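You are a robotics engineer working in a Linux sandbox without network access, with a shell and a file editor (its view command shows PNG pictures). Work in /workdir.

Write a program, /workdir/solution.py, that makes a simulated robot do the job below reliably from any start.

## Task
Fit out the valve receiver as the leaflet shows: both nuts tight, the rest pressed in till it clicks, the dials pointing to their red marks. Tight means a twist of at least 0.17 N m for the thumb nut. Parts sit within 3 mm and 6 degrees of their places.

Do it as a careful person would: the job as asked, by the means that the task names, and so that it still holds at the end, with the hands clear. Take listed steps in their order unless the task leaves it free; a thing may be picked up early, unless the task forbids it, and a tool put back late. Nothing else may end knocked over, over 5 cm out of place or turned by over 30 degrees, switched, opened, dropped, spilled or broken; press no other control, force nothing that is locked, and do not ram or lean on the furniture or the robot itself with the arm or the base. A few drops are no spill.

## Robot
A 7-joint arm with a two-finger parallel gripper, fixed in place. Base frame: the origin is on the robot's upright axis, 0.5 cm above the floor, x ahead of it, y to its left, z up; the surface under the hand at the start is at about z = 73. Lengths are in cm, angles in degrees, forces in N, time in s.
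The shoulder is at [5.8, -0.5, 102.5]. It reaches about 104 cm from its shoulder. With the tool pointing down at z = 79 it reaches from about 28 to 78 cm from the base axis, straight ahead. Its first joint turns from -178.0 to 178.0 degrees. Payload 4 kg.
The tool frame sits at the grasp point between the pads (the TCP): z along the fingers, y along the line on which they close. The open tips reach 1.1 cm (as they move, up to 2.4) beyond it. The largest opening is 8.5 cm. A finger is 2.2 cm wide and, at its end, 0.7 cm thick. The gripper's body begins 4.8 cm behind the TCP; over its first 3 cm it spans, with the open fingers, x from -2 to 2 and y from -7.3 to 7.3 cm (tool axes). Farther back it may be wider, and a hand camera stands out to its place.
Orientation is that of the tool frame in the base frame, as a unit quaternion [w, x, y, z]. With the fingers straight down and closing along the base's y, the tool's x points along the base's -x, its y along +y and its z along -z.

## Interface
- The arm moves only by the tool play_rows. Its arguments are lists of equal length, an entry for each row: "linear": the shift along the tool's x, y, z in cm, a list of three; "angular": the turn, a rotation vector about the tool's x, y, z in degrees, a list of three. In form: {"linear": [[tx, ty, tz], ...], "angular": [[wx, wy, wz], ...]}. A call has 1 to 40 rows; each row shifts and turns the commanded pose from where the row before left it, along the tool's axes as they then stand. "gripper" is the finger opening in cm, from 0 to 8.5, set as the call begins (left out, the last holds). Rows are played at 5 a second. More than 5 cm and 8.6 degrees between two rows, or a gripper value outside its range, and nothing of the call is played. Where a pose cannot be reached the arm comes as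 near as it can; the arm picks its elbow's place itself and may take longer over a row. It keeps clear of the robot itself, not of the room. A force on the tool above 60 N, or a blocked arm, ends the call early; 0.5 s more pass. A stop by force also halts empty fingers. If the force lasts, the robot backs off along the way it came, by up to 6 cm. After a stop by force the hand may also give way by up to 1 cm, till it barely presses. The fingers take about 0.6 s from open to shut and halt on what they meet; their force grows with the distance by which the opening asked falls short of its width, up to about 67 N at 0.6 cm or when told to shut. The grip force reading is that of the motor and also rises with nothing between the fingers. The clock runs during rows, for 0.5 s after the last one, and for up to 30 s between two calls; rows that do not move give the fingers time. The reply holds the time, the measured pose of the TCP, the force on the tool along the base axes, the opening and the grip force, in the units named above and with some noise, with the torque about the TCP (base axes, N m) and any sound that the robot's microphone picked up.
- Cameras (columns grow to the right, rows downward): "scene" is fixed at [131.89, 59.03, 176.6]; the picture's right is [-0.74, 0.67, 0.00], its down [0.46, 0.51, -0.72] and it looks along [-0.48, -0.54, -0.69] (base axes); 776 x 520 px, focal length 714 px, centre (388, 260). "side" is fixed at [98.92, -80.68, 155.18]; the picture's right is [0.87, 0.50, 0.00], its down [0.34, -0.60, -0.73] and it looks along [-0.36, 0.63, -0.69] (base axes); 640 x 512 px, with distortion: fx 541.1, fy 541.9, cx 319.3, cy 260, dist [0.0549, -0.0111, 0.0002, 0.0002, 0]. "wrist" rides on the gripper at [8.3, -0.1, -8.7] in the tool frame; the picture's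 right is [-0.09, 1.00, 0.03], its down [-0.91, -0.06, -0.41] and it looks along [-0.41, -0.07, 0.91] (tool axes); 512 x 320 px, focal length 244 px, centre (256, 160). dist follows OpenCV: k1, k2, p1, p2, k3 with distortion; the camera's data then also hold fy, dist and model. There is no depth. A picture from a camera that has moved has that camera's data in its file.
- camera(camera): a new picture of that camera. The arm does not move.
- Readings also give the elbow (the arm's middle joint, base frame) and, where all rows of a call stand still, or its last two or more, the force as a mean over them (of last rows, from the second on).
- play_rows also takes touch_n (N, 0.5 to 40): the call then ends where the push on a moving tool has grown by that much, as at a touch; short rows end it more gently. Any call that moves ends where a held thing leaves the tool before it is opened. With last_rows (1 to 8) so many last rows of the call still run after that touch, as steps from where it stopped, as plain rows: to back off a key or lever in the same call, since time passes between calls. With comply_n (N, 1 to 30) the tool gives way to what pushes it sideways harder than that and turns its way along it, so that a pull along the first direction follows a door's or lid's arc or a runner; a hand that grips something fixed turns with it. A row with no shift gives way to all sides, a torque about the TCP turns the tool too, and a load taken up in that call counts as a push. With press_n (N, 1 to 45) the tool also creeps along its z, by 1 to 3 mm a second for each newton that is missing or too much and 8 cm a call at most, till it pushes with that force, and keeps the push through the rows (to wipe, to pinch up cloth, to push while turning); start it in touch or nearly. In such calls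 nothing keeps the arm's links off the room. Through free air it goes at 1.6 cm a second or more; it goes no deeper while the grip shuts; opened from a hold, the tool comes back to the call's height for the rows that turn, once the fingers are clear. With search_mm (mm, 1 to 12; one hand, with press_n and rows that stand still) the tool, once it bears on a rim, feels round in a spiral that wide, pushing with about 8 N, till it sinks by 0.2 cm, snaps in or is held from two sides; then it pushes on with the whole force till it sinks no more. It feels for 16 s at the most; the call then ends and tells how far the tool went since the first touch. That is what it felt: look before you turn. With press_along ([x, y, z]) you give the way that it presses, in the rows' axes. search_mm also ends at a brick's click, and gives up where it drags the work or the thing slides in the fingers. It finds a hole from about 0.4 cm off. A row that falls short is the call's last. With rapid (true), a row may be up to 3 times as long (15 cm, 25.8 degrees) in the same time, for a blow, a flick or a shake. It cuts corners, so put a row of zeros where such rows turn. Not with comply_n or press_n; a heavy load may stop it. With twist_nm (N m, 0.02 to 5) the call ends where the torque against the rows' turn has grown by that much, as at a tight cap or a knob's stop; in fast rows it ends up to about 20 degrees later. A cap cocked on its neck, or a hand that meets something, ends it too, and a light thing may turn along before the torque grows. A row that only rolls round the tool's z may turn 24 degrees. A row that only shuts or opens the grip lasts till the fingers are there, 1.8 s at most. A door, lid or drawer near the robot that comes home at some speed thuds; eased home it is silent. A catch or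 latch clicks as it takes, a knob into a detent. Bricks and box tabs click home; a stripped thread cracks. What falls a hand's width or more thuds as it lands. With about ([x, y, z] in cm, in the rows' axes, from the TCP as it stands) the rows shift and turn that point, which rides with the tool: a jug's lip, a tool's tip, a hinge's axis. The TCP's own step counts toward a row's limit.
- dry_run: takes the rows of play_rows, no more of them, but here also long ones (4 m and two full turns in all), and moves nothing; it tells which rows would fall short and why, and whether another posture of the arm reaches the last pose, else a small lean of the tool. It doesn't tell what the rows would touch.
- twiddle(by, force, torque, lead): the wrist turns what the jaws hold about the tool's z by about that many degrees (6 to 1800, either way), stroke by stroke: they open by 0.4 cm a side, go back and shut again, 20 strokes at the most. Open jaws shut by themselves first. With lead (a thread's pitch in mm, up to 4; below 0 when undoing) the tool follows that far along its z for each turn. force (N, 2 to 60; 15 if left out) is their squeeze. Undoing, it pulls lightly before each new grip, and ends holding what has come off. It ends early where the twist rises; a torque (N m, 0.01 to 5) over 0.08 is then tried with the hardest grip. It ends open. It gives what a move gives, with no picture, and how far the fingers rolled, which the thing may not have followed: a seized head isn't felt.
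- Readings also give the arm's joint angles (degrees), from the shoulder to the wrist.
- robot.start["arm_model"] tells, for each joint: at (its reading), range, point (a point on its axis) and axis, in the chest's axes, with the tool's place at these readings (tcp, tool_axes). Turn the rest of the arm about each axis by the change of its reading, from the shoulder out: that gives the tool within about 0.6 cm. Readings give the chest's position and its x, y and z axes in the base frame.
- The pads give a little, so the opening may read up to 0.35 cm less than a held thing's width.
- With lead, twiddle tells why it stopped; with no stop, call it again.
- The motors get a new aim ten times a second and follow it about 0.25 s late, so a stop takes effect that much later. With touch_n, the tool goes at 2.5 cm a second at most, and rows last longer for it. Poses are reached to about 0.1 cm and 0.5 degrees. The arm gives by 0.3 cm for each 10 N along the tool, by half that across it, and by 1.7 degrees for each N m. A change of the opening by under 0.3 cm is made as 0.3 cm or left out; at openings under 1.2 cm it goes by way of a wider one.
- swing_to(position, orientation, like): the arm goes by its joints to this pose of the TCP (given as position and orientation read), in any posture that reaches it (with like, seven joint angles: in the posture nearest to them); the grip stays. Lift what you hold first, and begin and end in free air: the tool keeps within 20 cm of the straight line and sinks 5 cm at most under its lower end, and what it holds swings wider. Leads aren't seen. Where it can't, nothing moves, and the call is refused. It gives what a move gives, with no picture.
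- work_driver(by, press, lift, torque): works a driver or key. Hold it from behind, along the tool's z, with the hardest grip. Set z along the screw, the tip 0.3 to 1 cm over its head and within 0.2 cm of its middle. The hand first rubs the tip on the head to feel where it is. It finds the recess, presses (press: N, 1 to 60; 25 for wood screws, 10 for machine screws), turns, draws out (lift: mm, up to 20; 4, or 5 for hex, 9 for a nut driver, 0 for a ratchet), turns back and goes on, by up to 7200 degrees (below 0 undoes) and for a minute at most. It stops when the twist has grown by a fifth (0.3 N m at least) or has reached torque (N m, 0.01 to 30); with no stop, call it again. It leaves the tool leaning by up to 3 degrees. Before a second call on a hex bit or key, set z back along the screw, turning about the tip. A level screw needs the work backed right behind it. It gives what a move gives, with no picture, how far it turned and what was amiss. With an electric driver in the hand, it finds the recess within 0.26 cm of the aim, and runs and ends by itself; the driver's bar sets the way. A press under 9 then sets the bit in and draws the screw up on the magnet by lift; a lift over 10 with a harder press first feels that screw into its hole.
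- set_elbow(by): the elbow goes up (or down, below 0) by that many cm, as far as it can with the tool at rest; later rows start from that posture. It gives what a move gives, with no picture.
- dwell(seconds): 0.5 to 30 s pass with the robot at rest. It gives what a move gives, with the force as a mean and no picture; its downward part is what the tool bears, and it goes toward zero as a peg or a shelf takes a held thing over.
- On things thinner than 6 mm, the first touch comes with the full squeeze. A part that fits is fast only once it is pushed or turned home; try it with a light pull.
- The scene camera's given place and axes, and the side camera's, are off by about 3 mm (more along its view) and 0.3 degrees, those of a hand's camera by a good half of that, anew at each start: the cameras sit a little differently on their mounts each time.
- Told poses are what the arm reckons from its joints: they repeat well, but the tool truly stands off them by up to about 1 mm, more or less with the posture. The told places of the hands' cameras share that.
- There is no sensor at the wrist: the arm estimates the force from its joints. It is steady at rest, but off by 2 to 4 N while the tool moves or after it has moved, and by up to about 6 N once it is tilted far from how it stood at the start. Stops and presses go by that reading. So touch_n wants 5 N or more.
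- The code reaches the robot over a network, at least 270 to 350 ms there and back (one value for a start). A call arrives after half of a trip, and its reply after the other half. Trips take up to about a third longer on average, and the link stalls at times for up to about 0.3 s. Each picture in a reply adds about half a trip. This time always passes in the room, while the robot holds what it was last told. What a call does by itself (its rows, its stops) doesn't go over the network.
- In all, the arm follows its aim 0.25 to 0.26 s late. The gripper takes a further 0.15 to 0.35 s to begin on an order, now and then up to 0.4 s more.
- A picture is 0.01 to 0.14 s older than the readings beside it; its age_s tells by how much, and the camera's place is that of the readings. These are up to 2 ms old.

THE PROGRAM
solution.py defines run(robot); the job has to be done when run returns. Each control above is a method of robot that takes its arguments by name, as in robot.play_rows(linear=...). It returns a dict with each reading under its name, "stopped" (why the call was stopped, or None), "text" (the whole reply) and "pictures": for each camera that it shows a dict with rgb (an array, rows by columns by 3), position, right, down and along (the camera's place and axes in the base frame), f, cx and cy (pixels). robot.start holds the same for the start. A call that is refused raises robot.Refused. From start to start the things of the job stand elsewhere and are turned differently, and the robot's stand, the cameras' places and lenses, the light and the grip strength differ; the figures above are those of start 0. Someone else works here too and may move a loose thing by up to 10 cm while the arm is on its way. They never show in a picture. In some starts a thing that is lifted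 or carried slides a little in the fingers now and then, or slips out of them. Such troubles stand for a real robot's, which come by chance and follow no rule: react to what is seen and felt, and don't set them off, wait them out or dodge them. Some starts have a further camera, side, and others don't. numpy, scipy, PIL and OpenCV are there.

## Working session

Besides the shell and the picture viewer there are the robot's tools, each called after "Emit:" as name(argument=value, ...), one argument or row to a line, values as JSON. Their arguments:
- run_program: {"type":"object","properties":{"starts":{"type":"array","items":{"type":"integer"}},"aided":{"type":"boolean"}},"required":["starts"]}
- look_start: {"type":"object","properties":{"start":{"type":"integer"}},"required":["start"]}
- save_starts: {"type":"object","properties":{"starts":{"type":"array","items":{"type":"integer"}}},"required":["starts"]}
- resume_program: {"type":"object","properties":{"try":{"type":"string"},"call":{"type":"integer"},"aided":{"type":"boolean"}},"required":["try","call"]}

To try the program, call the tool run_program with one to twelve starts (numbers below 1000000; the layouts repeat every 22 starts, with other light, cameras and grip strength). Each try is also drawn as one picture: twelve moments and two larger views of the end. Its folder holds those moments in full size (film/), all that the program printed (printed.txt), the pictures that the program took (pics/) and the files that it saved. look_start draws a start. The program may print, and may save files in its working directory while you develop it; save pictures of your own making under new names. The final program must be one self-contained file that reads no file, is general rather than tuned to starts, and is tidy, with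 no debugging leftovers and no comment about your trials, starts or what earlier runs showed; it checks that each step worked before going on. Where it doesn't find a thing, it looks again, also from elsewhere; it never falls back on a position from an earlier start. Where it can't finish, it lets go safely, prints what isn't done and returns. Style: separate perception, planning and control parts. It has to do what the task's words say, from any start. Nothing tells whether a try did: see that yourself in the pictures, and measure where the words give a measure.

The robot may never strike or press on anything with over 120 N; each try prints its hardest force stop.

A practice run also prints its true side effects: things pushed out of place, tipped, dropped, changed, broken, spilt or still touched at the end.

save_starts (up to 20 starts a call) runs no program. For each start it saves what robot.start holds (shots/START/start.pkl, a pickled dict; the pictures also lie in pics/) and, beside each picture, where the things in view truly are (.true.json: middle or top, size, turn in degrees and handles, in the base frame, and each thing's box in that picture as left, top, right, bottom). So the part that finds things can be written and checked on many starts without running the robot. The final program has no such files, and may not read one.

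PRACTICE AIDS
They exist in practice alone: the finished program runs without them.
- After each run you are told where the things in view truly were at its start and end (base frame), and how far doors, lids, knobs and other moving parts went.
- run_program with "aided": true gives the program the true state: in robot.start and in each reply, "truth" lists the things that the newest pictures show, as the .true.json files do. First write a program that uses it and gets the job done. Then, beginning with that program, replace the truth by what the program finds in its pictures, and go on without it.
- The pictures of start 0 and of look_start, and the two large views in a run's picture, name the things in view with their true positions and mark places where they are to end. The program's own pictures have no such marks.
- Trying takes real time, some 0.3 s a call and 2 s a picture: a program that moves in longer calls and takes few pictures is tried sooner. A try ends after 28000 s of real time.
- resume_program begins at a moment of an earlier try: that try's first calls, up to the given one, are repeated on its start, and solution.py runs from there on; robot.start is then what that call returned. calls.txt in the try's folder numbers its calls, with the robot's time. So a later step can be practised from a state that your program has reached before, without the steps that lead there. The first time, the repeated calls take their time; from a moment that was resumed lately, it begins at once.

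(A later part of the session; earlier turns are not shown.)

```bash
cd /workdir && cat src/10_geometry.py src/20_models.py
```

```text
"""Fits out the valve receiver. Lengths are in cm, angles in degrees, forces in N."""
from copy import copy
from dataclasses import dataclass
from functools import cache, cached_property
from itertools import product

import cv2
import numpy as np
from scipy.spatial import ConvexHull
from scipy.spatial.transform import Rotation

cv2.setNumThreads(1)

# ======================================================================================
# Geometry
# ======================================================================================

X, Y, Z = np.eye(3)


def norm(v):
    return np.linalg.norm(v, axis=-1)


def unit(v):
    return v / np.maximum(norm(v), 1e-9)[..., None]


def dot(a, b):
    return np.einsum("...i,...i->...", a, b)


def turn(vector):
    """The matrix (or matrices) of a rotation vector in degrees."""
    return Rotation.from_rotvec(vector, degrees=True).as_matrix()


def turn_vector(matrix):
    return Rotation.from_matrix(matrix).as_rotvec(degrees=True)


def angle_between(a, b):
    return np.degrees(np.arccos(np.clip(dot(unit(a), unit(b)), -1, 1)))


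def turn_onto(a, b):
    """The smallest rotation that takes direction a to direction b."""
    return turn(unit(np.cross(a, b)) * angle_between(a, b))


def heading(v):
    return np.degrees(np.arctan2(v[1], v[0]))


def level(angle):
    """The horizontal unit vector with this heading."""
    return turn(Z * angle)[:, 0]


def wrap(angle, period=360):
    return (angle + period / 2) % period - period / 2


def corners(bounds):
    """The eight corners of a box given by its lowest and highest one."""
    return np.array(list(product(*np.transpose(bounds))))


def spread_directions(count):
    """Unit vectors spread evenly over the sphere."""
    z = (2 * np.arange(count) + 1) / count - 1
    spin = np.arange(count) * np.pi * (3 - np.sqrt(5))
    return np.c_[np.sqrt(1 - z ** 2) * np.cos(spin), np.sqrt(1 - z ** 2) * np.sin(spin), z]


def even_picks(weights, count):
    """Indices drawn evenly in proportion to the weights."""
    total = np.cumsum(weights)
    return np.searchsorted(total, (np.arange(count) + 0.5) / count * total[-1])


DIRECTIONS = spread_directions(160)
SKETCH = 60


class Pose:
    """A rigid placement with axes R and origin t; calling it places points."""

    def __init__(self, R=np.eye(3), t=(0, 0, 0)):
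        self.R, self.t = np.asarray(R, float), np.asarray(t, float)

    def __call__(self, points):
        return points @ self.R.T + self.t

    def __matmul__(self, other):
        return type(other)(self.R @ other.R, self(other.t))

    @property
    def inverse(self):
        return Pose(self.R.T, -self.t @ self.R)

    @property
    def axis(self):
        return self.R[..., 2]

    def shifted(self, shift):
        return type(self)(self.R, self.t + shift)

    def turned(self, R, about):
        return Pose(R @ self.R, R @ (self.t - about) + about)


class Poses(Pose):
    """A row of placements."""

    def __call__(self, points):
        return np.float32(points) @ np.float32(self.R.swapaxes(1, 2)) + np.float32(self.t[:, None])

    def __getitem__(self, index):
        return (Poses if self.t[index].ndim > 1 else Pose)(self.R[index], self.t[index])

    @classmethod
    def of(cls, poses):
        return cls(np.vstack([pose.R.reshape(-1, 3, 3) for pose in poses]), np.vstack([pose.t for pose in poses]))


class Solid:
    """A skin stretched over rings of vertices, with a material for each band between two."""

    def __init__(self, rings, materials):
        rings = np.asarray(rings, float)
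        if isinstance(materials, str):
            materials = [materials] * (len(rings) - 1)
        ends = np.broadcast_to(rings.mean(1, keepdims=True), rings.shape)
        self.rings = np.concatenate([ends[:1], rings, ends[-1:]])
        self.materials = np.array([materials[0], *materials, materials[-1]])
        self.beside = np.roll(self.rings, -1, 1)
        across = np.cross(self.beside[1:] - self.rings[:-1], self.rings[1:] - self.beside[:-1])
        self.normals, self.areas = unit(across), norm(across) / 2
        self.bounds = np.array([rings.min((0, 1)), rings.max((0, 1))])
        self.flat = norm(ends[-1, 0] - ends[0, 0]) < 0.01

    def edges(self):
        """Both ends of each edge, the normals of the two faces there, and their materials."""
        V, N = self.rings, self.normals
        M = np.repeat(self.materials[:, None], V.shape[1], 1)
        around = V[1:-1], self.beside[1:-1], N[1:], N[:-1], M[1:], M[:-1]
        along = V[:-1], V[1:], np.roll(N, 1, 1), N, M, M
        return [np.concatenate([a.reshape(-1, *a.shape[2:]), b.reshape(-1, *b.shape[2:])])
                for a, b in zip(around, along)]

    def skin(self, spacing):
        """Points spread evenly over the surface, with their normals and materials."""
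        total = np.cumsum(self.areas)
        marks = np.arange(0.5, total[-1] / spacing ** 2) * spacing ** 2
        face = np.searchsorted(total, marks)
        band, side = np.unravel_index(face, self.areas.shape)
        u = ((total[face] - marks) / self.areas[band, side])[:, None]
        v = np.arange(len(face)) * 0.618034 % 1
        low, high = (norm(self.beside[band + k, side] - self.rings[band + k, side]) for k in (0, 1))
        v = (v * (low + high) / (low + np.sqrt(low ** 2 + v * (high ** 2 - low ** 2)) + 1e-9))[:, None]
        a, b = (self.rings[band + k, side] * u + self.beside[band + k, side] * (1 - u) for k in (0, 1))
        return a * (1 - v) + b * v, self.normals[band, side], self.materials[band]

    def convex_pieces(self):
        """For each band, the planes (normal, offset) that enclose it."""
        V = self.rings
        step = max(1, V.shape[1] // 12)
        for k in range(1, len(V) - 2):
            lids = [unit(np.cross(V[j, 1] - V[j, 0], V[j, 2] - V[j, 1])) for j in (k, k + 1)]
            if (V[k + 1].mean(0) - V[k].mean(0)) @ lids[0] > 0.05:
                normals = np.vstack([self.normals[k, ::step], -lids[0], lids[1]])
                yield np.c_[normals, dot(normals, np.vstack([V[k, ::step], V[k, 0], V[k + 1, 0]]))]


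def box(material, size, foot=(0, 0, 0), R=np.eye(3)):
    """A block that stands on the point foot."""
    outline = np.array([[1, 1, 0], [-1, 1, 0], [-1, -1, 0], [1, -1, 0]]) * np.array(size) / 2
    return Solid(Pose(R, foot)(np.array([outline, outline + Z * size[2]])), material)


def circle(radius, sides):
    angles = np.arange(sides) * 2 * np.pi / sides
    return np.c_[np.cos(angles), np.sin(angles), 0 * angles] * radius * (1 + 2.5 / sides ** 2)


def lathe(materials, profile, foot=(0, 0, 0), R=np.eye(3), sides=None):
    """A turned shape, from (radius, height) pairs going up."""
    sides = sides or (24 if max(radius for radius, _ in profile) > 0.5 else 12)
    return Solid(Pose(R, foot)(np.array([circle(r, sides) + Z * z for r, z in profile])), materials)


def disc(material, radius, centre, R=np.eye(3), sides=None):
    """A flat round mark or the mouth of a hole."""
    return lathe(material, [(radius, 0), (radius, 0.004)], centre, R, sides)


class Shape:
    """A rigid body made of solids: what a camera sees of it and what a hand may hit."""

    def __init__(self, solids, scale=1.0, spacing=0.25):
        self.solids = [Solid(s.rings[1:-1] * scale, list(s.materials[1:-1])) for s in solids]
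        self.scale, self.spacing = scale, spacing * scale
        self.vertices = np.vstack([s.rings.reshape(-1, 3) for s in self.solids])
        self.bounds = np.array([self.vertices.min(0), self.vertices.max(0)])
        self.middle = self.bounds.mean(0)
        self.radius = norm(self.vertices - self.middle).max()
        pieces = [piece for s in self.solids for piece in s.convex_pieces()]
        self.planes = np.vstack(pieces).astype(np.float32)
        self.first_planes = np.cumsum([0] + [len(piece) for piece in pieces[:-1]])
        self.edges = [np.concatenate(column) for column in zip(*(s.edges() for s in self.solids))]

    def skin(self, spacing):
        """Points on the surface, with their normals and materials; flat marks cover what they lie on."""
        points, normals, materials = map(np.concatenate, zip(*(s.skin(spacing) for s in self.solids)))
        keep = np.ones(len(points), bool)
        for mark in (s for s in self.solids if s.flat):
            middle = mark.bounds.mean(0)
            near = np.flatnonzero(norm(points - middle) < norm(mark.rings[1] - middle).max())
            under = (np.abs(points[near] - middle) < mark.bounds[1] - middle + 0.08).all(1)
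            keep[near[under & (materials[near] != mark.materials[0])]] = False
        return points[keep], normals[keep], materials[keep]

    @cached_property
    def cloud(self):
        return np.vstack([self.vertices] + [s.skin(self.spacing / 3)[0] for s in self.solids if not s.flat])

    @cached_property
    def patches(self):
        """For each of the DIRECTIONS, surface points that face it, and their materials.

        Small patches of a material get more than their share of the points.
        """
        points, normals, materials = self.skin(self.radius / 50)
        names = sorted(set(materials) - {"hole"})
        groups = [np.flatnonzero(materials == name) for name in names]
        chosen = np.concatenate([group[(np.arange(160) * 0.754878 % 1 * len(group)).astype(int)] for group in groups])
        labels = np.repeat(np.arange(len(names)), 160)
        shares = np.array([len(group) ** 0.6 for group in groups])[labels]
        points, picks = points[chosen], []
        for direction in DIRECTIONS:
            weights = shares * np.maximum(normals[chosen] @ direction, 0)
            weights[weights > 0] *= ~self.hides(points[weights > 0], direction * 1e3)
            picks.append(even_picks(weights, 70))
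        return points[picks].astype(np.float32), labels[picks], names

    @cached_property
    def sketches(self):
        """For each of the DIRECTIONS, the starts and then the ends of SKETCH pieces of the outline."""
        sketches = []
        for direction in DIRECTIONS:
            points, spans, _, crease = self.outline(direction * 1e3)
            pick = even_picks(norm(np.cross(spans, direction)) * np.where(crease, 0.3, 1), SKETCH)
            sketches.append(np.vstack([points[pick], points[pick] + spans[pick]]))
        return np.array(sketches, np.float32)

    @cached_property
    def hulls(self):
        """Clouds of vertices whose convex hulls make up the body."""
        return [s.rings[k:k + 3].reshape(-1, 3) for s in self.solids if not s.flat
                for k in range(1, len(s.rings) - 2, 2)]

    def holds(self, points, margin=0.0):
        """Whether each point lies in the body, or within the margin of it."""
        outside = points @ self.planes[:, :3].T - self.planes[:, 3]
        return np.maximum.reduceat(outside, self.first_planes, 1).min(1) < margin

    def hides(self, points, eye):
        """Whether the body lies between each point and the eye."""
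        depth = self.planes[:, 3] - 0.015 - points.astype(np.float32) @ self.planes[:, :3].T
        rate = (eye - points).astype(np.float32) @ self.planes[:, :3].T
        crossing = depth / np.where(rate == 0, 1e-9, rate)
        enter = np.maximum.reduceat(np.where(rate < 0, crossing, 0), self.first_planes, 1)
        leave = np.minimum.reduceat(np.where(rate >= 0, crossing, 1), self.first_planes, 1)
        return (enter < leave).any(1)

    def outline(self, eye):
        """Short pieces of the edges seen from the eye: middles, spans and the material left of each."""
        start, end, left, right, left_material, right_material = self.edges
        sees_left, sees_right = dot(left, eye - start) > 0, dot(right, eye - start) > 0
        marked = (left_material != right_material) | (dot(left, right) < 0.6)
        shown = np.flatnonzero((sees_left != sees_right) | (sees_left & marked))
        counts = np.ceil(norm(end[shown] - start[shown]) / self.spacing - 0.037).astype(int)
        edge = np.repeat(shown, counts)
        rank = np.arange(len(edge)) - np.repeat(np.cumsum(counts) - counts, counts)
        spans = (end[edge] - start[edge]) / np.repeat(counts, counts)[:, None]
        points = start[edge] + spans * (rank[:, None] + 0.5)
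        spans *= np.where(sees_left[edge], 1, -1)[:, None]
        materials = np.where(sees_left, left_material, right_material)[edge]
        crease = (sees_left & sees_right & (left_material == right_material))[edge]
        seen = ~self.hides(points, eye)
        return points[seen], spans[seen], materials[seen], crease[seen]

# ======================================================================================
# What the hand, the cabinet and the parts look like
# ======================================================================================

# The ranges of hue, saturation and value in which each material shows.
ANY_HUE = (0, 360)
COLOURS = {
    "amber": [((27, 50), (0.55, 1), (0.5, 1))],
    "beech": [((22, 55), (0.2, 0.6), (0.4, 1))],
    "black": [((-20, 70), (0, 0.58), (0, 0.38)), (ANY_HUE, (0, 0.25), (0, 0.38)), (ANY_HUE, (0, 1), (0, 0.08))],
    "blue": [((206, 235), (0.35, 0.9), (0.3, 1))],
    "brass": [((25, 55), (0.6, 1), (0.25, 1)), ((30, 65), (0.25, 1), (0.8, 1)),
              (ANY_HUE, (0, 0.4), (0.98, 1))],
    "brown": [((0, 29), (0.45, 0.95), (0.12, 0.48))],
    "gold": [((33, 56), (0.55, 0.95), (0.4, 1))],
    "green": [((92, 145), (0.33, 0.8), (0.15, 0.85))],
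    "maroon": [((-12, 18), (0.52, 1), (0.2, 0.78))],
    "mirror": [((-20, 70), (0, 0.6), (0, 0.26)), (ANY_HUE, (0, 0.25), (0, 0.35)), (ANY_HUE, (0, 1), (0, 0.15))],
    "orange": [((15, 40), (0.55, 1), (0.5, 1))],
    "purple": [((250, 325), (0.2, 1), (0.1, 1))],
    "red": [((-12, 15), (0.6, 1), (0.35, 1))],
    "silver": [(ANY_HUE, (0, 0.18), (0.3, 1))],
    "steel": [(ANY_HUE, (0, 0.4), (0.22, 1))],
    "table": [((10, 62), (0.2, 0.85), (0.4, 1))],
    "teal": [((150, 202), (0.3, 0.85), (0.2, 0.9))],
    "walnut": [((10, 50), (0.3, 0.9), (0.1, 0.6))],
    "white": [(ANY_HUE, (0, 0.3), (0.5, 1))],
    "yellow": [((22, 45), (0.48, 0.88), (0.3, 0.9))],
}


def tip_reach(opening):
    """How far the finger tips stand beyond the TCP."""
    return np.sqrt(33.05 - (opening / 2 - 0.57) ** 2) - 3.3


def finger_blocks(opening):
    """Both fingers as boxes (low corner, high corner) in the tool frame."""
    side, tip = opening / 2, tip_reach(opening)
    one = np.array([[[-1.1, side, tip - 3.8], [1.1, side + 0.8, tip]],
                    [[-0.7, side, tip - 3.8], [0.7, side + 1.35, tip - 0.7]],
                    [[-1.35, side + 0.3, tip - 6.0], [1.35, side + 1.9, tip - 3.7]],
                    [[-1.35, side + 0.3, tip - 6.2], [1.35, side + 3.1, tip - 4.4]]])
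    return np.concatenate([one, np.sort(one * [1, -1, 1], 1)])


def body_blocks(opening):
    """The rest of the hand: finger links, housing, cable box, wrist camera and the arm's own camera."""
    side, tip = opening / 2, tip_reach(opening)
    blocks = [(-2, 2, side + 1.4, -8, tip - 4.6), (-1.4, 1.4, 0.55 * side + 5, -8, tip - 6.2),
              (-2, 2, 0.25 * side + 6.2, -10.5, -5.6), (-3.7, 3.7, 2.2, -17, -6.6), (-2.9, 2.9, 3.9, -17, -6.6),
              (-6.5, 0, 2.1, -13, -8), (0, 10.5, 2.0, -13.5, -7.6), (0, 7.3, 4.6, -19, -13.8)]
    return np.array([[[x0, -half, z0], [x1, half, z1]] for x0, x1, half, z0, z1 in blocks])


def pad_solids(opening):
    """The pads, each a rubber sheet on a plate with rounded tip corners."""
    outline = np.array([[1.1, -3.75], [1.1, -0.3], [1.0, -0.1], [0.8, 0], [-0.8, 0], [-1.0, -0.1],
                        [-1.1, -0.3], [-1.1, -3.75]]) + [0, tip_reach(opening)]
    rings = np.array([np.c_[outline, np.full(8, opening / 2 + depth)] for depth in (0, 0.12, 0.72)])
    return [Solid(rings @ np.c_[-side * X, Z, side * Y].T, ["black", "steel"]) for side in (1, -1)]


ONE_PIN = [(0, 0)]
TWO_PINS = [(-0.8, 0), (0.8, 0)]
FOUR_PINS = list(product((-0.6, 0.6), repeat=2))


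def pins(pattern):
    return [lathe("steel", [(0.08, -1.0), (0.15, -0.8), (0.15, 0)], (x, y, 0)) for x, y in pattern]


def socket(material, size, x, y, pattern, bore):
    return [box(material, (*size, 1.2), (x, y, 0))] + [disc("hole", bore, (x + a, y + b, 1.2)) for a, b in pattern]


def square_socket(material, side, height, x, y):
    return [box(material, (side, side, height), (x, y, 0)), box("hole", (1.24, 1.24, 0.004), (x, y, height))]


def cabinet_solids():
    solids = [box("black", (29.3, 15.35, 0.3), (0, 0, -0.3)), box("walnut", (29.9, 15.9, 5.0), (0, 0, -5.3))]
    for x in (-5.5, 0, 5.5):
        solids += socket("white", (3.26, 3.26), x, 5, FOUR_PINS, 0.17)
    for x, y in ((-2.8, 0.6), (2.8, 0.6), (-11.6, 6), (-11.6, 2)):
        solids += socket("white", (3.26, 1.66), x, y, TWO_PINS, 0.17)
    solids += socket("brass", (1.8, 1.8), 7.2, -4.4, ONE_PIN, 0.17) + square_socket("brass", 3.02, 1.7, -12, -2.8)
    for x in (-5.2, 1.8):
        solids += [lathe("brass", [(0.82, 0), (0.82, 0.2)], (x, -4.4, 0)),
                   lathe("brass", [(0.28, 0.2), (0.28, 1.4)], (x, -4.4, 0))]
    solids += [lathe("brass", [(0.25, 0), (0.25, 1.7)], (12, y, 0)) for y in (-5, 5)]
    return solids + [disc("brass", 0.26, (x, y, 0.08)) for x in (-14.1, 14.1) for y in (-7.1, 7.1)]


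def board_solids():
    solids = [box("teal", (71.8, 23.5, 0.8), (0, 0, -0.8)), box("beech", (0.6, 1.8, 4.2), (25.35, 7.2, 0))]
    for x in (-32.75, -26.05, -19.35):
        solids += socket("beech", (3, 3), x, 7, FOUR_PINS, 0.2)
    for x, y in ((-32.15, -6.8), (-25.75, -6.8), (-31.45, 0), (-21.95, 0)):
        solids += socket("beech", (3, 1.8), x, y, TWO_PINS, 0.2)
    solids += socket("beech", (1.6, 1.6), -19.45, -6.8, ONE_PIN, 0.2)
    return solids + square_socket("beech", 2.6, 1.5, 19.95, 7.2)


def leaflet_solids():
    return [box("white", (42, 0.1, 29.7), (0, 0, 0.3), turn(X * -30))]


def valve_solids(colour):
    profile = [(1.3, 0), (1.3, 2.15), (1.38, 2.7), (1.8, 4.6), (1.75, 5.58), (1.53, 6.3), (0.99, 7.05), (0.25, 7.45)]
    return [lathe(["brown"] + [colour] * 3 + ["mirror"] * 3, profile)] + pins(FOUR_PINS)


def coil_solids(colour, radius):
    ring = lathe(colour, [(radius, -0.7), (radius, 0.7)], (0, 0, radius + 1), turn(X * 90), 32)
    eyes = [disc("hole", radius - 1.25, (0, -0.7 * side, radius + 1), turn(X * 90 * side)) for side in (1, -1)]
    return [ring, box("brown", (2.9, 1.4, 1.25))] + eyes + pins(TWO_PINS)


def condenser_solids():
    def ring(x, y, bevel, z):
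        half = np.array([[x, y - bevel, z], [x - bevel, y, z], [bevel - x, y, z], [-x, y - bevel, z]])
        return np.vstack([half, half * [-1, -1, 1]])

    rings = [ring(1.24, 0.55, 0.01, 0), ring(1.38, 0.69, 0.14, 0.14), ring(1.38, 0.69, 0.14, 2.45), ring(1.24, 0.55, 0.01, 2.59)]
    return [Solid(rings, "blue")] + pins(TWO_PINS)


def pilot_solids():
    profile = [(0.7, 0), (0.7, 1.27), (0.8, 1.86), (0.6, 2.55), (0.25, 2.77)]
    return [lathe(["brass"] + ["amber"] * 3, profile)] + pins(ONE_PIN)


def nut_solids():
    return [lathe("brass", [(0.75, 0), (0.75, 0.5), (1.21, 0.63), (1.21, 1.78)]),
            disc("hole", 0.22, (0, 0, 1.78)), disc("hole", 0.22, (0, 0, 0), turn(X * 180))]


def dial_solids():
    return [lathe("brown", [(2.48, 0), (2.48, 0.12), (1.35, 0.5), (1.15, 2.12)], sides=32),
            box("white", (1.15, 0.27, 0.004), (0.54, 0, 2.17)),
            box("white", (1.05, 0.27, 0.004), (1.98, 0, 0.45), turn(Y * 10))]


def transformer_solids():
    return [box("steel", (2.6, 12.38, 0.36)), box("black", (4.12, 1.74, 3.82), (0, 0, 0.36)),
            box("yellow", (2.74, 3.14, 2.05), (0, 0, 1.26))] + [disc("hole", 0.28, (0, y, 0.36)) for y in (-5, 5)]


def horn_solids():
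    """The horn's mouth opens along +x; each station is (x, z, bend, radius)."""
    stations = [(0, 1.4, 0, 0.7), (0, 3, 2, 0.7), (0.12, 4.3, 20, 0.79), (0.66, 5.4, 45, 0.92),
                (2.4, 6.3, 72, 1.33), (3.6, 6.33, 86, 1.9), (4.5, 6.35, 90, 2.6), (5.1, 6.35, 90, 3.33),
                (5.38, 6.35, 90, 3.74), (5.5, 6.35, 90, 3.82)]
    neck = Solid([Pose(turn(Y * bend), (x, 0, z))(circle(radius, 24)) for x, z, bend, radius in stations], "maroon")
    return [neck, lathe("brass", [(1.08, 0), (1.08, 1.4)]), box("brass", (1.16, 1.16, 1.2), (0, 0, -1.2))]


@dataclass
class Pinch:
    """A place where the pads can hold a part, and the lines along which they get a firm hold there."""
    point: np.ndarray
    axes: list = None     # None for any line across a round part
    cost: float = 0.0


@dataclass(eq=False)
class Kind:
    """A sort of part. Its frame has z up when it is fitted, and its origin where it meets its seat."""
    name: str
    solids: list
    cues: list        # the materials that give it away
    period: int       # the turn about z that leaves it the same; 0 for any
    rests: list       # turns from upright into the ways it may lie
    twins: list       # turns about its body's middle that leave it looking much the same
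    pinches: list
    depth: float = 1.0    # how far it goes into or onto its seat

    @property
    def is_round(self):
        return all(pinch.axes is None for pinch in self.pinches)


def valve(colour):
    return Kind(f"{colour} valve", valve_solids(colour), [colour, "mirror"], 90, [X * 82],
                [Z * a for a in range(-36, 46, 9) if a], [Pinch(Z * 4.9), Pinch(Z * 1.2, None, 1.0)])


def coil(colour, radius):
    return Kind(f"{colour} coil", coil_solids(colour, radius), [colour], 180, [X * 90, Y * 80], [],
                [Pinch(Z * 2 * radius, [Y]), Pinch(Z * (radius + 1), [X], 0.3),
                 Pinch(Z * (radius + 1), [turn(Y * a) @ X for a in (-20, 20)], 1.0)])


TRANSFORMER = Kind("transformer", transformer_solids(), ["black", "yellow"], 180, [Y * 90, X * 38], [],
                   [Pinch(Z * 3.0, [X]), Pinch(Z * 2.5, [Y], 0.2)], 1.7)
NUT = Kind("thumb nut", nut_solids(), ["brass"], 0, [X * 90], [X * 180], [Pinch(Z * 1.3)], 1.3)
CONDENSER = Kind("condenser", condenser_solids(), ["blue"], 180, [X * 90], [Y * 90, Y * 180, Y * 270],
                 [Pinch(Z * 1.6, [X, Y])])
DIAL = Kind("dial", dial_solids(), ["brown"], 360, [X * 180, X * 125], [Z * a for a in range(12, 360, 12)],
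            [Pinch(Z * 1.75)], 1.2)
PILOT = Kind("pilot light", pilot_solids(), ["amber"], 0, [X * 88], [X * 180], [Pinch(Z * 1.5)])
HORN = Kind("horn", horn_solids(), ["maroon"], 360,
            [Y * 90] + [turn_vector(turn(X * 75 * side) @ turn(Z * 15 * side)) for side in (1, -1)], [],
            [Pinch(Z * 0.9), Pinch(Z * 3.0, None, 0.5), Pinch(np.array([0.4, 0, 5.0]), [Y, -Y], 1.5),
             Pinch(np.array([5.3, 0, 6.35]), [Y, -Y], 2.5)], 1.2)
ORANGE_COIL, GREEN_COIL = coil("orange", 2.1), coil("green", 2.7)
RED_VALVE, GOLD_VALVE, SILVER_VALVE = valve("red"), valve("gold"), valve("silver")

# The leaflet's steps in order; for each part its seat (x, y, z, turn) on the cabinet.
STEPS = [
    [(TRANSFORMER, (12, 0, 0, 0))],
    [(NUT, (12, 5, 0.4, 0)), (NUT, (12, -5, 0.4, 0))],
    [(CONDENSER, (-2.8, 0.6, 1.2, 0)), (CONDENSER, (2.8, 0.6, 1.2, 0))],
    [(DIAL, (-5.2, -4.4, 0.2, 90)), (DIAL, (1.8, -4.4, 0.2, 90))],
    [(PILOT, (7.2, -4.4, 1.2, 0))],
    [(ORANGE_COIL, (-11.6, 2, 1.2, 0)), (GREEN_COIL, (-11.6, 6, 1.2, 0))],
    [(GOLD_VALVE, (0, 5, 1.2, 0)), (RED_VALVE, (-5.5, 5, 1.2, 0)), (SILVER_VALVE, (5.5, 5, 1.2, 0))],
    [(HORN, (-12, -2.8, 1.7, -90))],
]

# The holders on the board in which parts can stand: which kinds they take, and their seats.
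HOLDERS = [
    *[((RED_VALVE, GOLD_VALVE, SILVER_VALVE), (x, 7, 1.2, 0)) for x in (-32.75, -26.05, -19.35)],
    *[((CONDENSER, ORANGE_COIL, GREEN_COIL), (x, y, 1.2, 0))
      for x, y in ((-32.15, -6.8), (-25.75, -6.8), (-31.45, 0), (-21.95, 0))],
    ((PILOT,), (-19.45, -6.8, 1.2, 0)),
    ((HORN,), (19.95, 7.2, 1.5, 0)),
]
```

```bash
cd /workdir && cat src/30_vision.py
```

```text
# ======================================================================================
# Perception: pictures, and the fitting of shapes to them
# ======================================================================================


@dataclass
class Mount:
    """The wrist camera's pose in the tool frame, as told and as calibrated."""
    told: Pose
    true: Pose


class View:
    """One picture together with the pose of its camera."""

    def __init__(self, picture, mount=None, opening=None):
        axes = Rotation.from_matrix(np.c_[picture["right"], picture["down"], picture["along"]])
        self.camera = Pose(axes.as_matrix(), picture["position"])
        self.opening = opening
        if mount:
            self.tool = self.camera @ mount.told.inverse
            self.camera = self.tool @ mount.true
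        self.rgb = np.ascontiguousarray(picture["rgb"], np.uint8)
        self.focal = picture["f"]
        self.centre = np.array([picture["cx"], picture["cy"]]) - 0.5
        self.size = np.array(self.rgb.shape[1::-1])
        self.votes = {}

    def from_tool(self):
        """The same picture with the tool frame as its world."""
        view = copy(self)
        view.camera, view.tool = self.tool.inverse @ self.camera, Pose()
        return view

    def project(self, points):
        local = self.camera.inverse(points)
        return self.centre + self.focal * local[..., :2] / np.maximum(local[..., 2:], 1.0)

    def on_plane(self, pixels, height):
        """Where the rays through these pixels meet a level plane."""
        rays = np.c_[(pixels - self.centre) / self.focal, np.ones(len(pixels))] @ self.camera.R.T
        return self.camera.t + rays * (height - self.camera.t[2]) / np.minimum(rays[:, 2:], -1e-3)

    def shows(self, points, border=3):
        """Whether points lie in the picture and not behind the fingers."""
        pixels = self.project(points)
        shown = ((pixels >= border) & (pixels < self.size - 1 - border)).all(-1)
        if self.opening is not None:
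            between = np.abs(self.tool.inverse(points)[..., 1]) < self.opening / 2 - 0.1
            column, row = np.moveaxis(np.clip(pixels, 0, self.size - 1).astype(int), -1, 0)
            shown &= between | ~self.finger_mask[row, column]
        return shown

    def shadow(self, clouds):
        """The pixels covered by the convex hulls of these clouds of points."""
        mask = np.zeros(self.rgb.shape[:2], np.uint8)
        for cloud in clouds:
            if (self.camera.inverse(cloud)[:, 2] > 1).any():
                cv2.fillConvexPoly(mask, cv2.convexHull(self.project(cloud).astype(np.int32)), 1)
        return mask

    @cached_property
    def finger_mask(self):
        blocks = [] if self.opening is None else finger_blocks(self.opening)
        return cv2.dilate(self.shadow(self.tool(corners(block)) for block in blocks), np.ones((7, 7))) > 0

    def uncovered(self, bodies, within=None):
        """Which cells of a map of votes show neither these placed shapes nor the fingers."""
        free = (self.shadow(pose(cloud) for shape, pose in bodies for cloud in shape.hulls) == 0) & ~self.finger_mask
        return np.pad(free if within is None else free & (self.shadow([within]) > 0), 1)

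    @cached_property
    def tones(self):
        """Lightness and two colour differences, scaled so that equal steps are equally telling."""
        red, green, blue = np.moveaxis((self.rgb.astype(np.float32) / 255 + 0.02) ** 0.75, -1, 0)
        tones = np.dstack([(red + green + blue) / 3, red - green, 0.7 * ((red + green) / 2 - blue)])
        return cv2.GaussianBlur(tones, (0, 0), 0.6)

    @cached_property
    def hsv(self):
        return cv2.split(cv2.cvtColor(cv2.GaussianBlur(self.rgb, (0, 0), 0.7), cv2.COLOR_RGB2HSV_FULL))

    @cached_property
    def table(self):
        """For each pixel, from 0 to 100, whether it has the wood colour that rules the picture's middle."""
        hue, saturation, value = (channel.astype(np.float32) for channel in self.hsv)
        chroma = np.dstack(cv2.polarToCart(saturation, hue * np.float32(np.pi / 128)))
        row, column = np.nonzero(cv2.erode(self.likeness("table") * ~self.finger_mask, np.ones((15, 15))) > 0.5)
        if len(row) < 4000:
            return np.zeros(hue.shape, np.uint8)
        pick = even_picks(np.exp(-0.5 * (norm(np.c_[column, row] - self.centre) / 80) ** 2), 2000)
        samples, bright = chroma[row[pick], column[pick]], value[row[pick], column[pick]]
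        near = norm(samples - np.median(samples, 0)) < 40
        for _ in range(4):
            distance = norm(samples - samples[near].mean(0))
            near = distance <= max(20, np.percentile(distance, 20))
        whiten = np.linalg.cholesky(np.linalg.inv(np.cov(samples[near].T) + 16 * np.eye(2))).astype(np.float32)
        alike = np.clip(2.2 - norm((chroma - samples[near].mean(0)) @ whiten) / 2, 0, 1)
        return (100 * alike * np.interp(value / np.median(bright[near]), [0.3, 0.55, 1.15, 1.4], [0, 1, 1, 0])).astype(np.uint8)

    @cached_property
    def edge_votes(self):
        """For eight directions and each pixel, from 0 to 100, whether an edge runs that way close by."""
        across, down = (cv2.Sobel(self.tones, -1, *order, scale=1 / 8) for order in ((1, 0), (0, 1)))
        xx, yy, xy = dot(across, across), dot(down, down), dot(across, down)
        votes = []
        for angle in np.arange(8) * np.pi / 4:
            bias = float(np.cos(angle)) * (yy - xx) / 2 - float(np.sin(angle)) * xy
            strength = np.maximum(np.sqrt(np.abs((xx + yy) / 2 + bias)) - np.sqrt(np.abs((xx + yy) / 2 - bias)) - 0.006, 0)
            clarity = cv2.GaussianBlur(100 * strength / (strength + 0.03), (0, 0), 0.7)
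            votes.append(np.pad(np.where(self.finger_mask, 0, clarity).astype(np.uint8), 1))
        return np.array(votes)

    def likeness(self, material):
        """For each pixel, from 0 to 1, whether it has this material's colour."""
        steps, best = np.arange(256, dtype=np.float32), 0
        for hue, saturation, value in COLOURS[material]:
            beyond = [(np.abs(wrap(steps * 360 / 256 - sum(hue) / 2)) - (hue[1] - hue[0]) / 2) / 8]
            beyond += [np.maximum(low - steps / 255, steps / 255 - high) / 0.12 for low, high in (saturation, value)]
            h, s, v = (cv2.LUT(channel, np.clip(1 - excess, 0, 1)) for channel, excess in zip(self.hsv, beyond))
            best = np.maximum(best, h * s * v)
        return best

    def vote(self, material):
        """For each pixel, from -100 to 100, whether it speaks for this material; 0 where nothing is seen."""
        if material not in self.votes:
            vote = cv2.GaussianBlur(self.likeness(material) * (200 - self.table * np.float32(1.2)) - 100, (0, 0), 0.8)
            self.votes[material] = np.pad(np.where(self.finger_mask, 0, vote).astype(np.int8), 1)
        return self.votes[material]

    def cells(self, pixels):
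        """The rows and columns of pixels in a map of votes."""
        return tuple(np.clip(pixels[..., k] + 1.5, 0, self.size[k] + 1).astype(int) for k in (1, 0))

    def nearest_edges(self, pixels, normals, reach):
        """Along each normal, the distance to the most likely edge and how clear it is (0 to 1)."""
        step = max(0.5, reach / 6)
        offsets = np.arange(-14, 15) * step
        lines = pixels[:, None] + normals[:, None] * offsets[:, None]
        aside = normals[:, None, ::-1] * [0.6, -0.6]
        one, other = (cv2.remap(self.tones, (lines + shift).astype(np.float32), None, cv2.INTER_CUBIC,
                                borderMode=cv2.BORDER_REPLICATE) for shift in (aside, -aside))
        middle = (one + other) / 2
        slope = norm(middle[:, 2:] - middle[:, :-2]) / min(2 * step, 2.0)
        skew = norm(one - other)[:, 2:-2] / 1.2
        before, here, after = slope[:, :-2], slope[:, 1:-1], slope[:, 2:]
        strength = np.maximum(here - 1.5 * skew - 0.002, 0) * ((here >= before) & (here > after))
        clarity = strength / (strength + 0.02)
        best = np.argmax(clarity * np.exp(-0.5 * (offsets[2:-2] / reach) ** 2), 1)
        pick = np.arange(len(best)), best
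        bend = np.minimum(before[pick] + after[pick] - 2 * here[pick], -1e-9)
        return offsets[best + 2] + step * np.clip((before[pick] - after[pick]) / (2 * bend), -1, 1), clarity[pick]


class Tracing:
    """The edges of a shape that one view should show, and their match with the picture."""

    def __init__(self, shape, pose, view, screens=()):
        points, spans, materials, crease = shape.outline(pose.inverse(view.camera.t))
        keep = view.shows(pose(points))
        for screen, placed in screens:
            keep &= ~screen.hides(placed.inverse(pose(points)), placed.inverse(view.camera.t))
        self.view, self.points, self.spans = view, points[keep], spans[keep]
        self.materials, self.share = materials[keep], keep.sum() / (len(keep) + 1e-9)
        self.trust = np.where(crease[keep], 0.4, 1.0)

    def match(self, pose, reach):
        """Pixel distances to the picture's edges, their change with a shift, lengths and clarity."""
        view, placed = self.view, pose(self.points)
        pixels = view.project(placed)
        along = view.project(pose(self.points + self.spans)) - pixels
        normals = unit(along)[:, ::-1] * [-1, 1]
        misses, clarity = view.nearest_edges(pixels, normals, reach)
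        local = view.camera.inverse(placed)
        inward = -dot(normals, local[:, :2]) / local[:, 2]
        rates = np.c_[normals, inward] @ view.camera.R.T * view.focal / local[:, 2:]
        return misses, rates, np.minimum(norm(along), 6) * self.trust, clarity

    def evidence(self, pose):
        """How much more of the outline lies on edges than chance gives, relative to its rim's length."""
        misses, _, lengths, clarity = self.match(pose, 1.5)
        pixels = self.view.project(pose(self.points))
        crowding = np.maximum(1 - norm(pixels[:, None] - pixels) / 3, 0) @ lengths / np.maximum(lengths, 3)
        rim = cv2.arcLength(cv2.convexHull(pixels.astype(np.float32)), True)
        return lengths / np.maximum(crowding, 1) @ (clarity / (1 + (misses / 1.2) ** 2) ** 2 - 0.2) / (rim + 5)

    def contrast(self, pose):
        """From -1 to 1, how well each material's colour ends where its outline does."""
        pixels = self.view.project(pose(self.points))
        along = self.view.project(pose(self.points + self.spans)) - pixels
        outward, total = unit(along)[:, ::-1] * [-2, 2], 0.0
        lengths = norm(along) * (self.trust == 1) * (self.materials != "hole")
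        for material in set(self.materials) - {"hole"}:
            vote, own = self.view.vote(material), self.materials == material
            inner, outer = (vote[self.view.cells(pixels[own] + side * outward[own])] / 200 for side in (-1, 1))
            total += lengths[own] @ (inner - outer)
        return total / (lengths.sum() + 5)


@dataclass
class Fit:
    """A fitted pose, the share of edges that the pictures bear out, and what stays uncertain."""
    pose: Pose
    support: float
    doubt: np.ndarray
    growth: float


def fit_edges(shape, pose, views, doubt, reaches=(5, 4, 3, 2, 1.5, 1.2), screens=(), frame=None):
    """Moves a shape until its edges lie on those in the views.

    doubt is how far the given pose may be off: shifts along and turns about the axes of frame
    (the shape's own if left out) and, if given, its relative size. reaches are search widths in pixels.
    """
    frame = frame or Pose(pose.R, pose(shape.middle))
    prior = np.diag(np.r_[doubt, 1e-5][:7] ** -2.0)
    moved, information, support = np.zeros(7), prior, 0.0
    for reach in reaches:
        tracings = [t for t in (Tracing(shape, pose, view, screens) for view in views) if len(t.points)]
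        if not tracings:
            break
        grown = Pose(pose.R * (1 + moved[6]), pose.t)
        misses, rates, lengths, clarity = map(np.concatenate, zip(*(t.match(grown, reach) for t in tracings)))
        points = grown(np.vstack([t.points for t in tracings]))
        slopes = np.c_[rates @ frame.R, np.radians(np.cross(points - frame.t, rates) @ frame.R),
                       dot(rates, points - pose.t)]
        step = np.zeros(7)
        for width in np.geomspace(1.5 * reach, max(0.4 * reach, 0.8), 5):
            agreement = clarity / (1 + ((misses - slopes @ step) / width) ** 2) ** 2
            weighted = slopes.T * (lengths * agreement / width ** 2)
            information = weighted @ slopes + prior
            step = np.linalg.solve(information, weighted @ misses - prior @ moved)
        moved += step
        pose = pose.turned(turn(frame.R @ step[3:6]), frame.t).shifted(frame.R @ step[:3])
        frame = frame.shifted(frame.R @ step[:3])
        support = lengths @ agreement / (lengths.sum() + 10)
    return Fit(pose, support, np.sqrt(np.diag(np.linalg.inv(information)))[:6], 1 + moved[6])


def rough_scores(shape, rotations, middles, views):
    """How well the views' colours (-1 to 1) and edges (0 to 1) suit a shape, for many placements."""
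    points, labels, names = shape.patches
    colours, edges = np.zeros((2, len(middles)))
    for view in views:
        side = np.argmax(np.einsum("kij,ki->kj", rotations, view.camera.t - middles) @ DIRECTIONS.T, 1)
        turned = (np.swapaxes(rotations, 1, 2) @ view.camera.R).astype(np.float32)
        origins = view.camera.inverse(middles - rotations @ shape.middle).astype(np.float32)
        local = np.concatenate([shape.sketches[side], points[side]], 1) @ turned + origins[:, None]
        pixels = view.centre + view.focal * local[..., :2] / np.maximum(local[..., 2:], 0.1)
        starts, ends, inner = np.split(pixels, [SKETCH, 2 * SKETCH], 1)
        colours += np.array([view.vote(name) for name in names])[(labels[side], *view.cells(inner))].mean(1)
        run = np.rint(np.arctan2(*(ends - starts).T[::-1]).T * 8 / np.pi).astype(int) % 8
        edges += view.edge_votes[(run, *view.cells(starts))].mean(1)
    return np.array([colours, edges]) / 100 / max(len(views), 1)


def fit_roughly(shape, seeds, views, shift, angle, give_up=-1.0):
    """The best score near the seed poses and its pose, by a narrowing random search."""
    random = np.random.default_rng(0)
    rotations, middles = np.array([seed.R for seed in seeds]), np.array([seed(shape.middle) for seed in seeds])
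    heights = middles[:, 2]
    for spread, survivors in zip(0.72 ** np.arange(7), (12, 8, 5, 3, 2, 1, 1)):
        brood = max(150 // len(middles), 3)
        parents = np.repeat(np.arange(len(middles)), brood)
        noise = random.normal(size=(len(parents), 6)) * spread * (np.arange(len(parents)) % brood > 0)[:, None]
        rotations = turn(noise[:, 3:] * angle) @ rotations[parents]
        middles, heights = middles[parents] + noise[:, :3] * shift, heights[parents]
        scores = [0.5, 1] @ rough_scores(shape, rotations, middles, views) - 0.03 * (middles[:, 2] - heights) ** 2
        best = scores.reshape(-1, brood).argmax(1) + np.arange(0, len(parents), brood)
        best = best[np.argsort(-scores[best])[:survivors]]
        rotations, middles, heights = rotations[best], middles[best], heights[best]
        if scores[best[0]] < give_up:
            break
    return scores[best[0]], Pose(rotations[0], middles[0]) @ Pose(t=-shape.middle)


def calibrate_mount(told, pictures, opening):
    """The wrist camera's true pose in the tool frame, from where its pictures show the pads."""
    view = View(pictures[0])
    view.camera = told
    view.rgb = np.sqrt(255 * np.mean([picture["rgb"] for picture in pictures], 0))
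    pads = Shape(pad_solids(opening))
    fits = [fit_edges(pads, Pose(t=shift), [view], [0.3] * 3 + [0.17] * 3, (6, 5, 4, 3, 2, 1.5, 1),
                      frame=Pose(t=told.t)) for shift in product((-0.2, 0.2), repeat=3)]
    return Mount(told, max(fits, key=lambda fit: fit.support).pose.inverse @ told)
```

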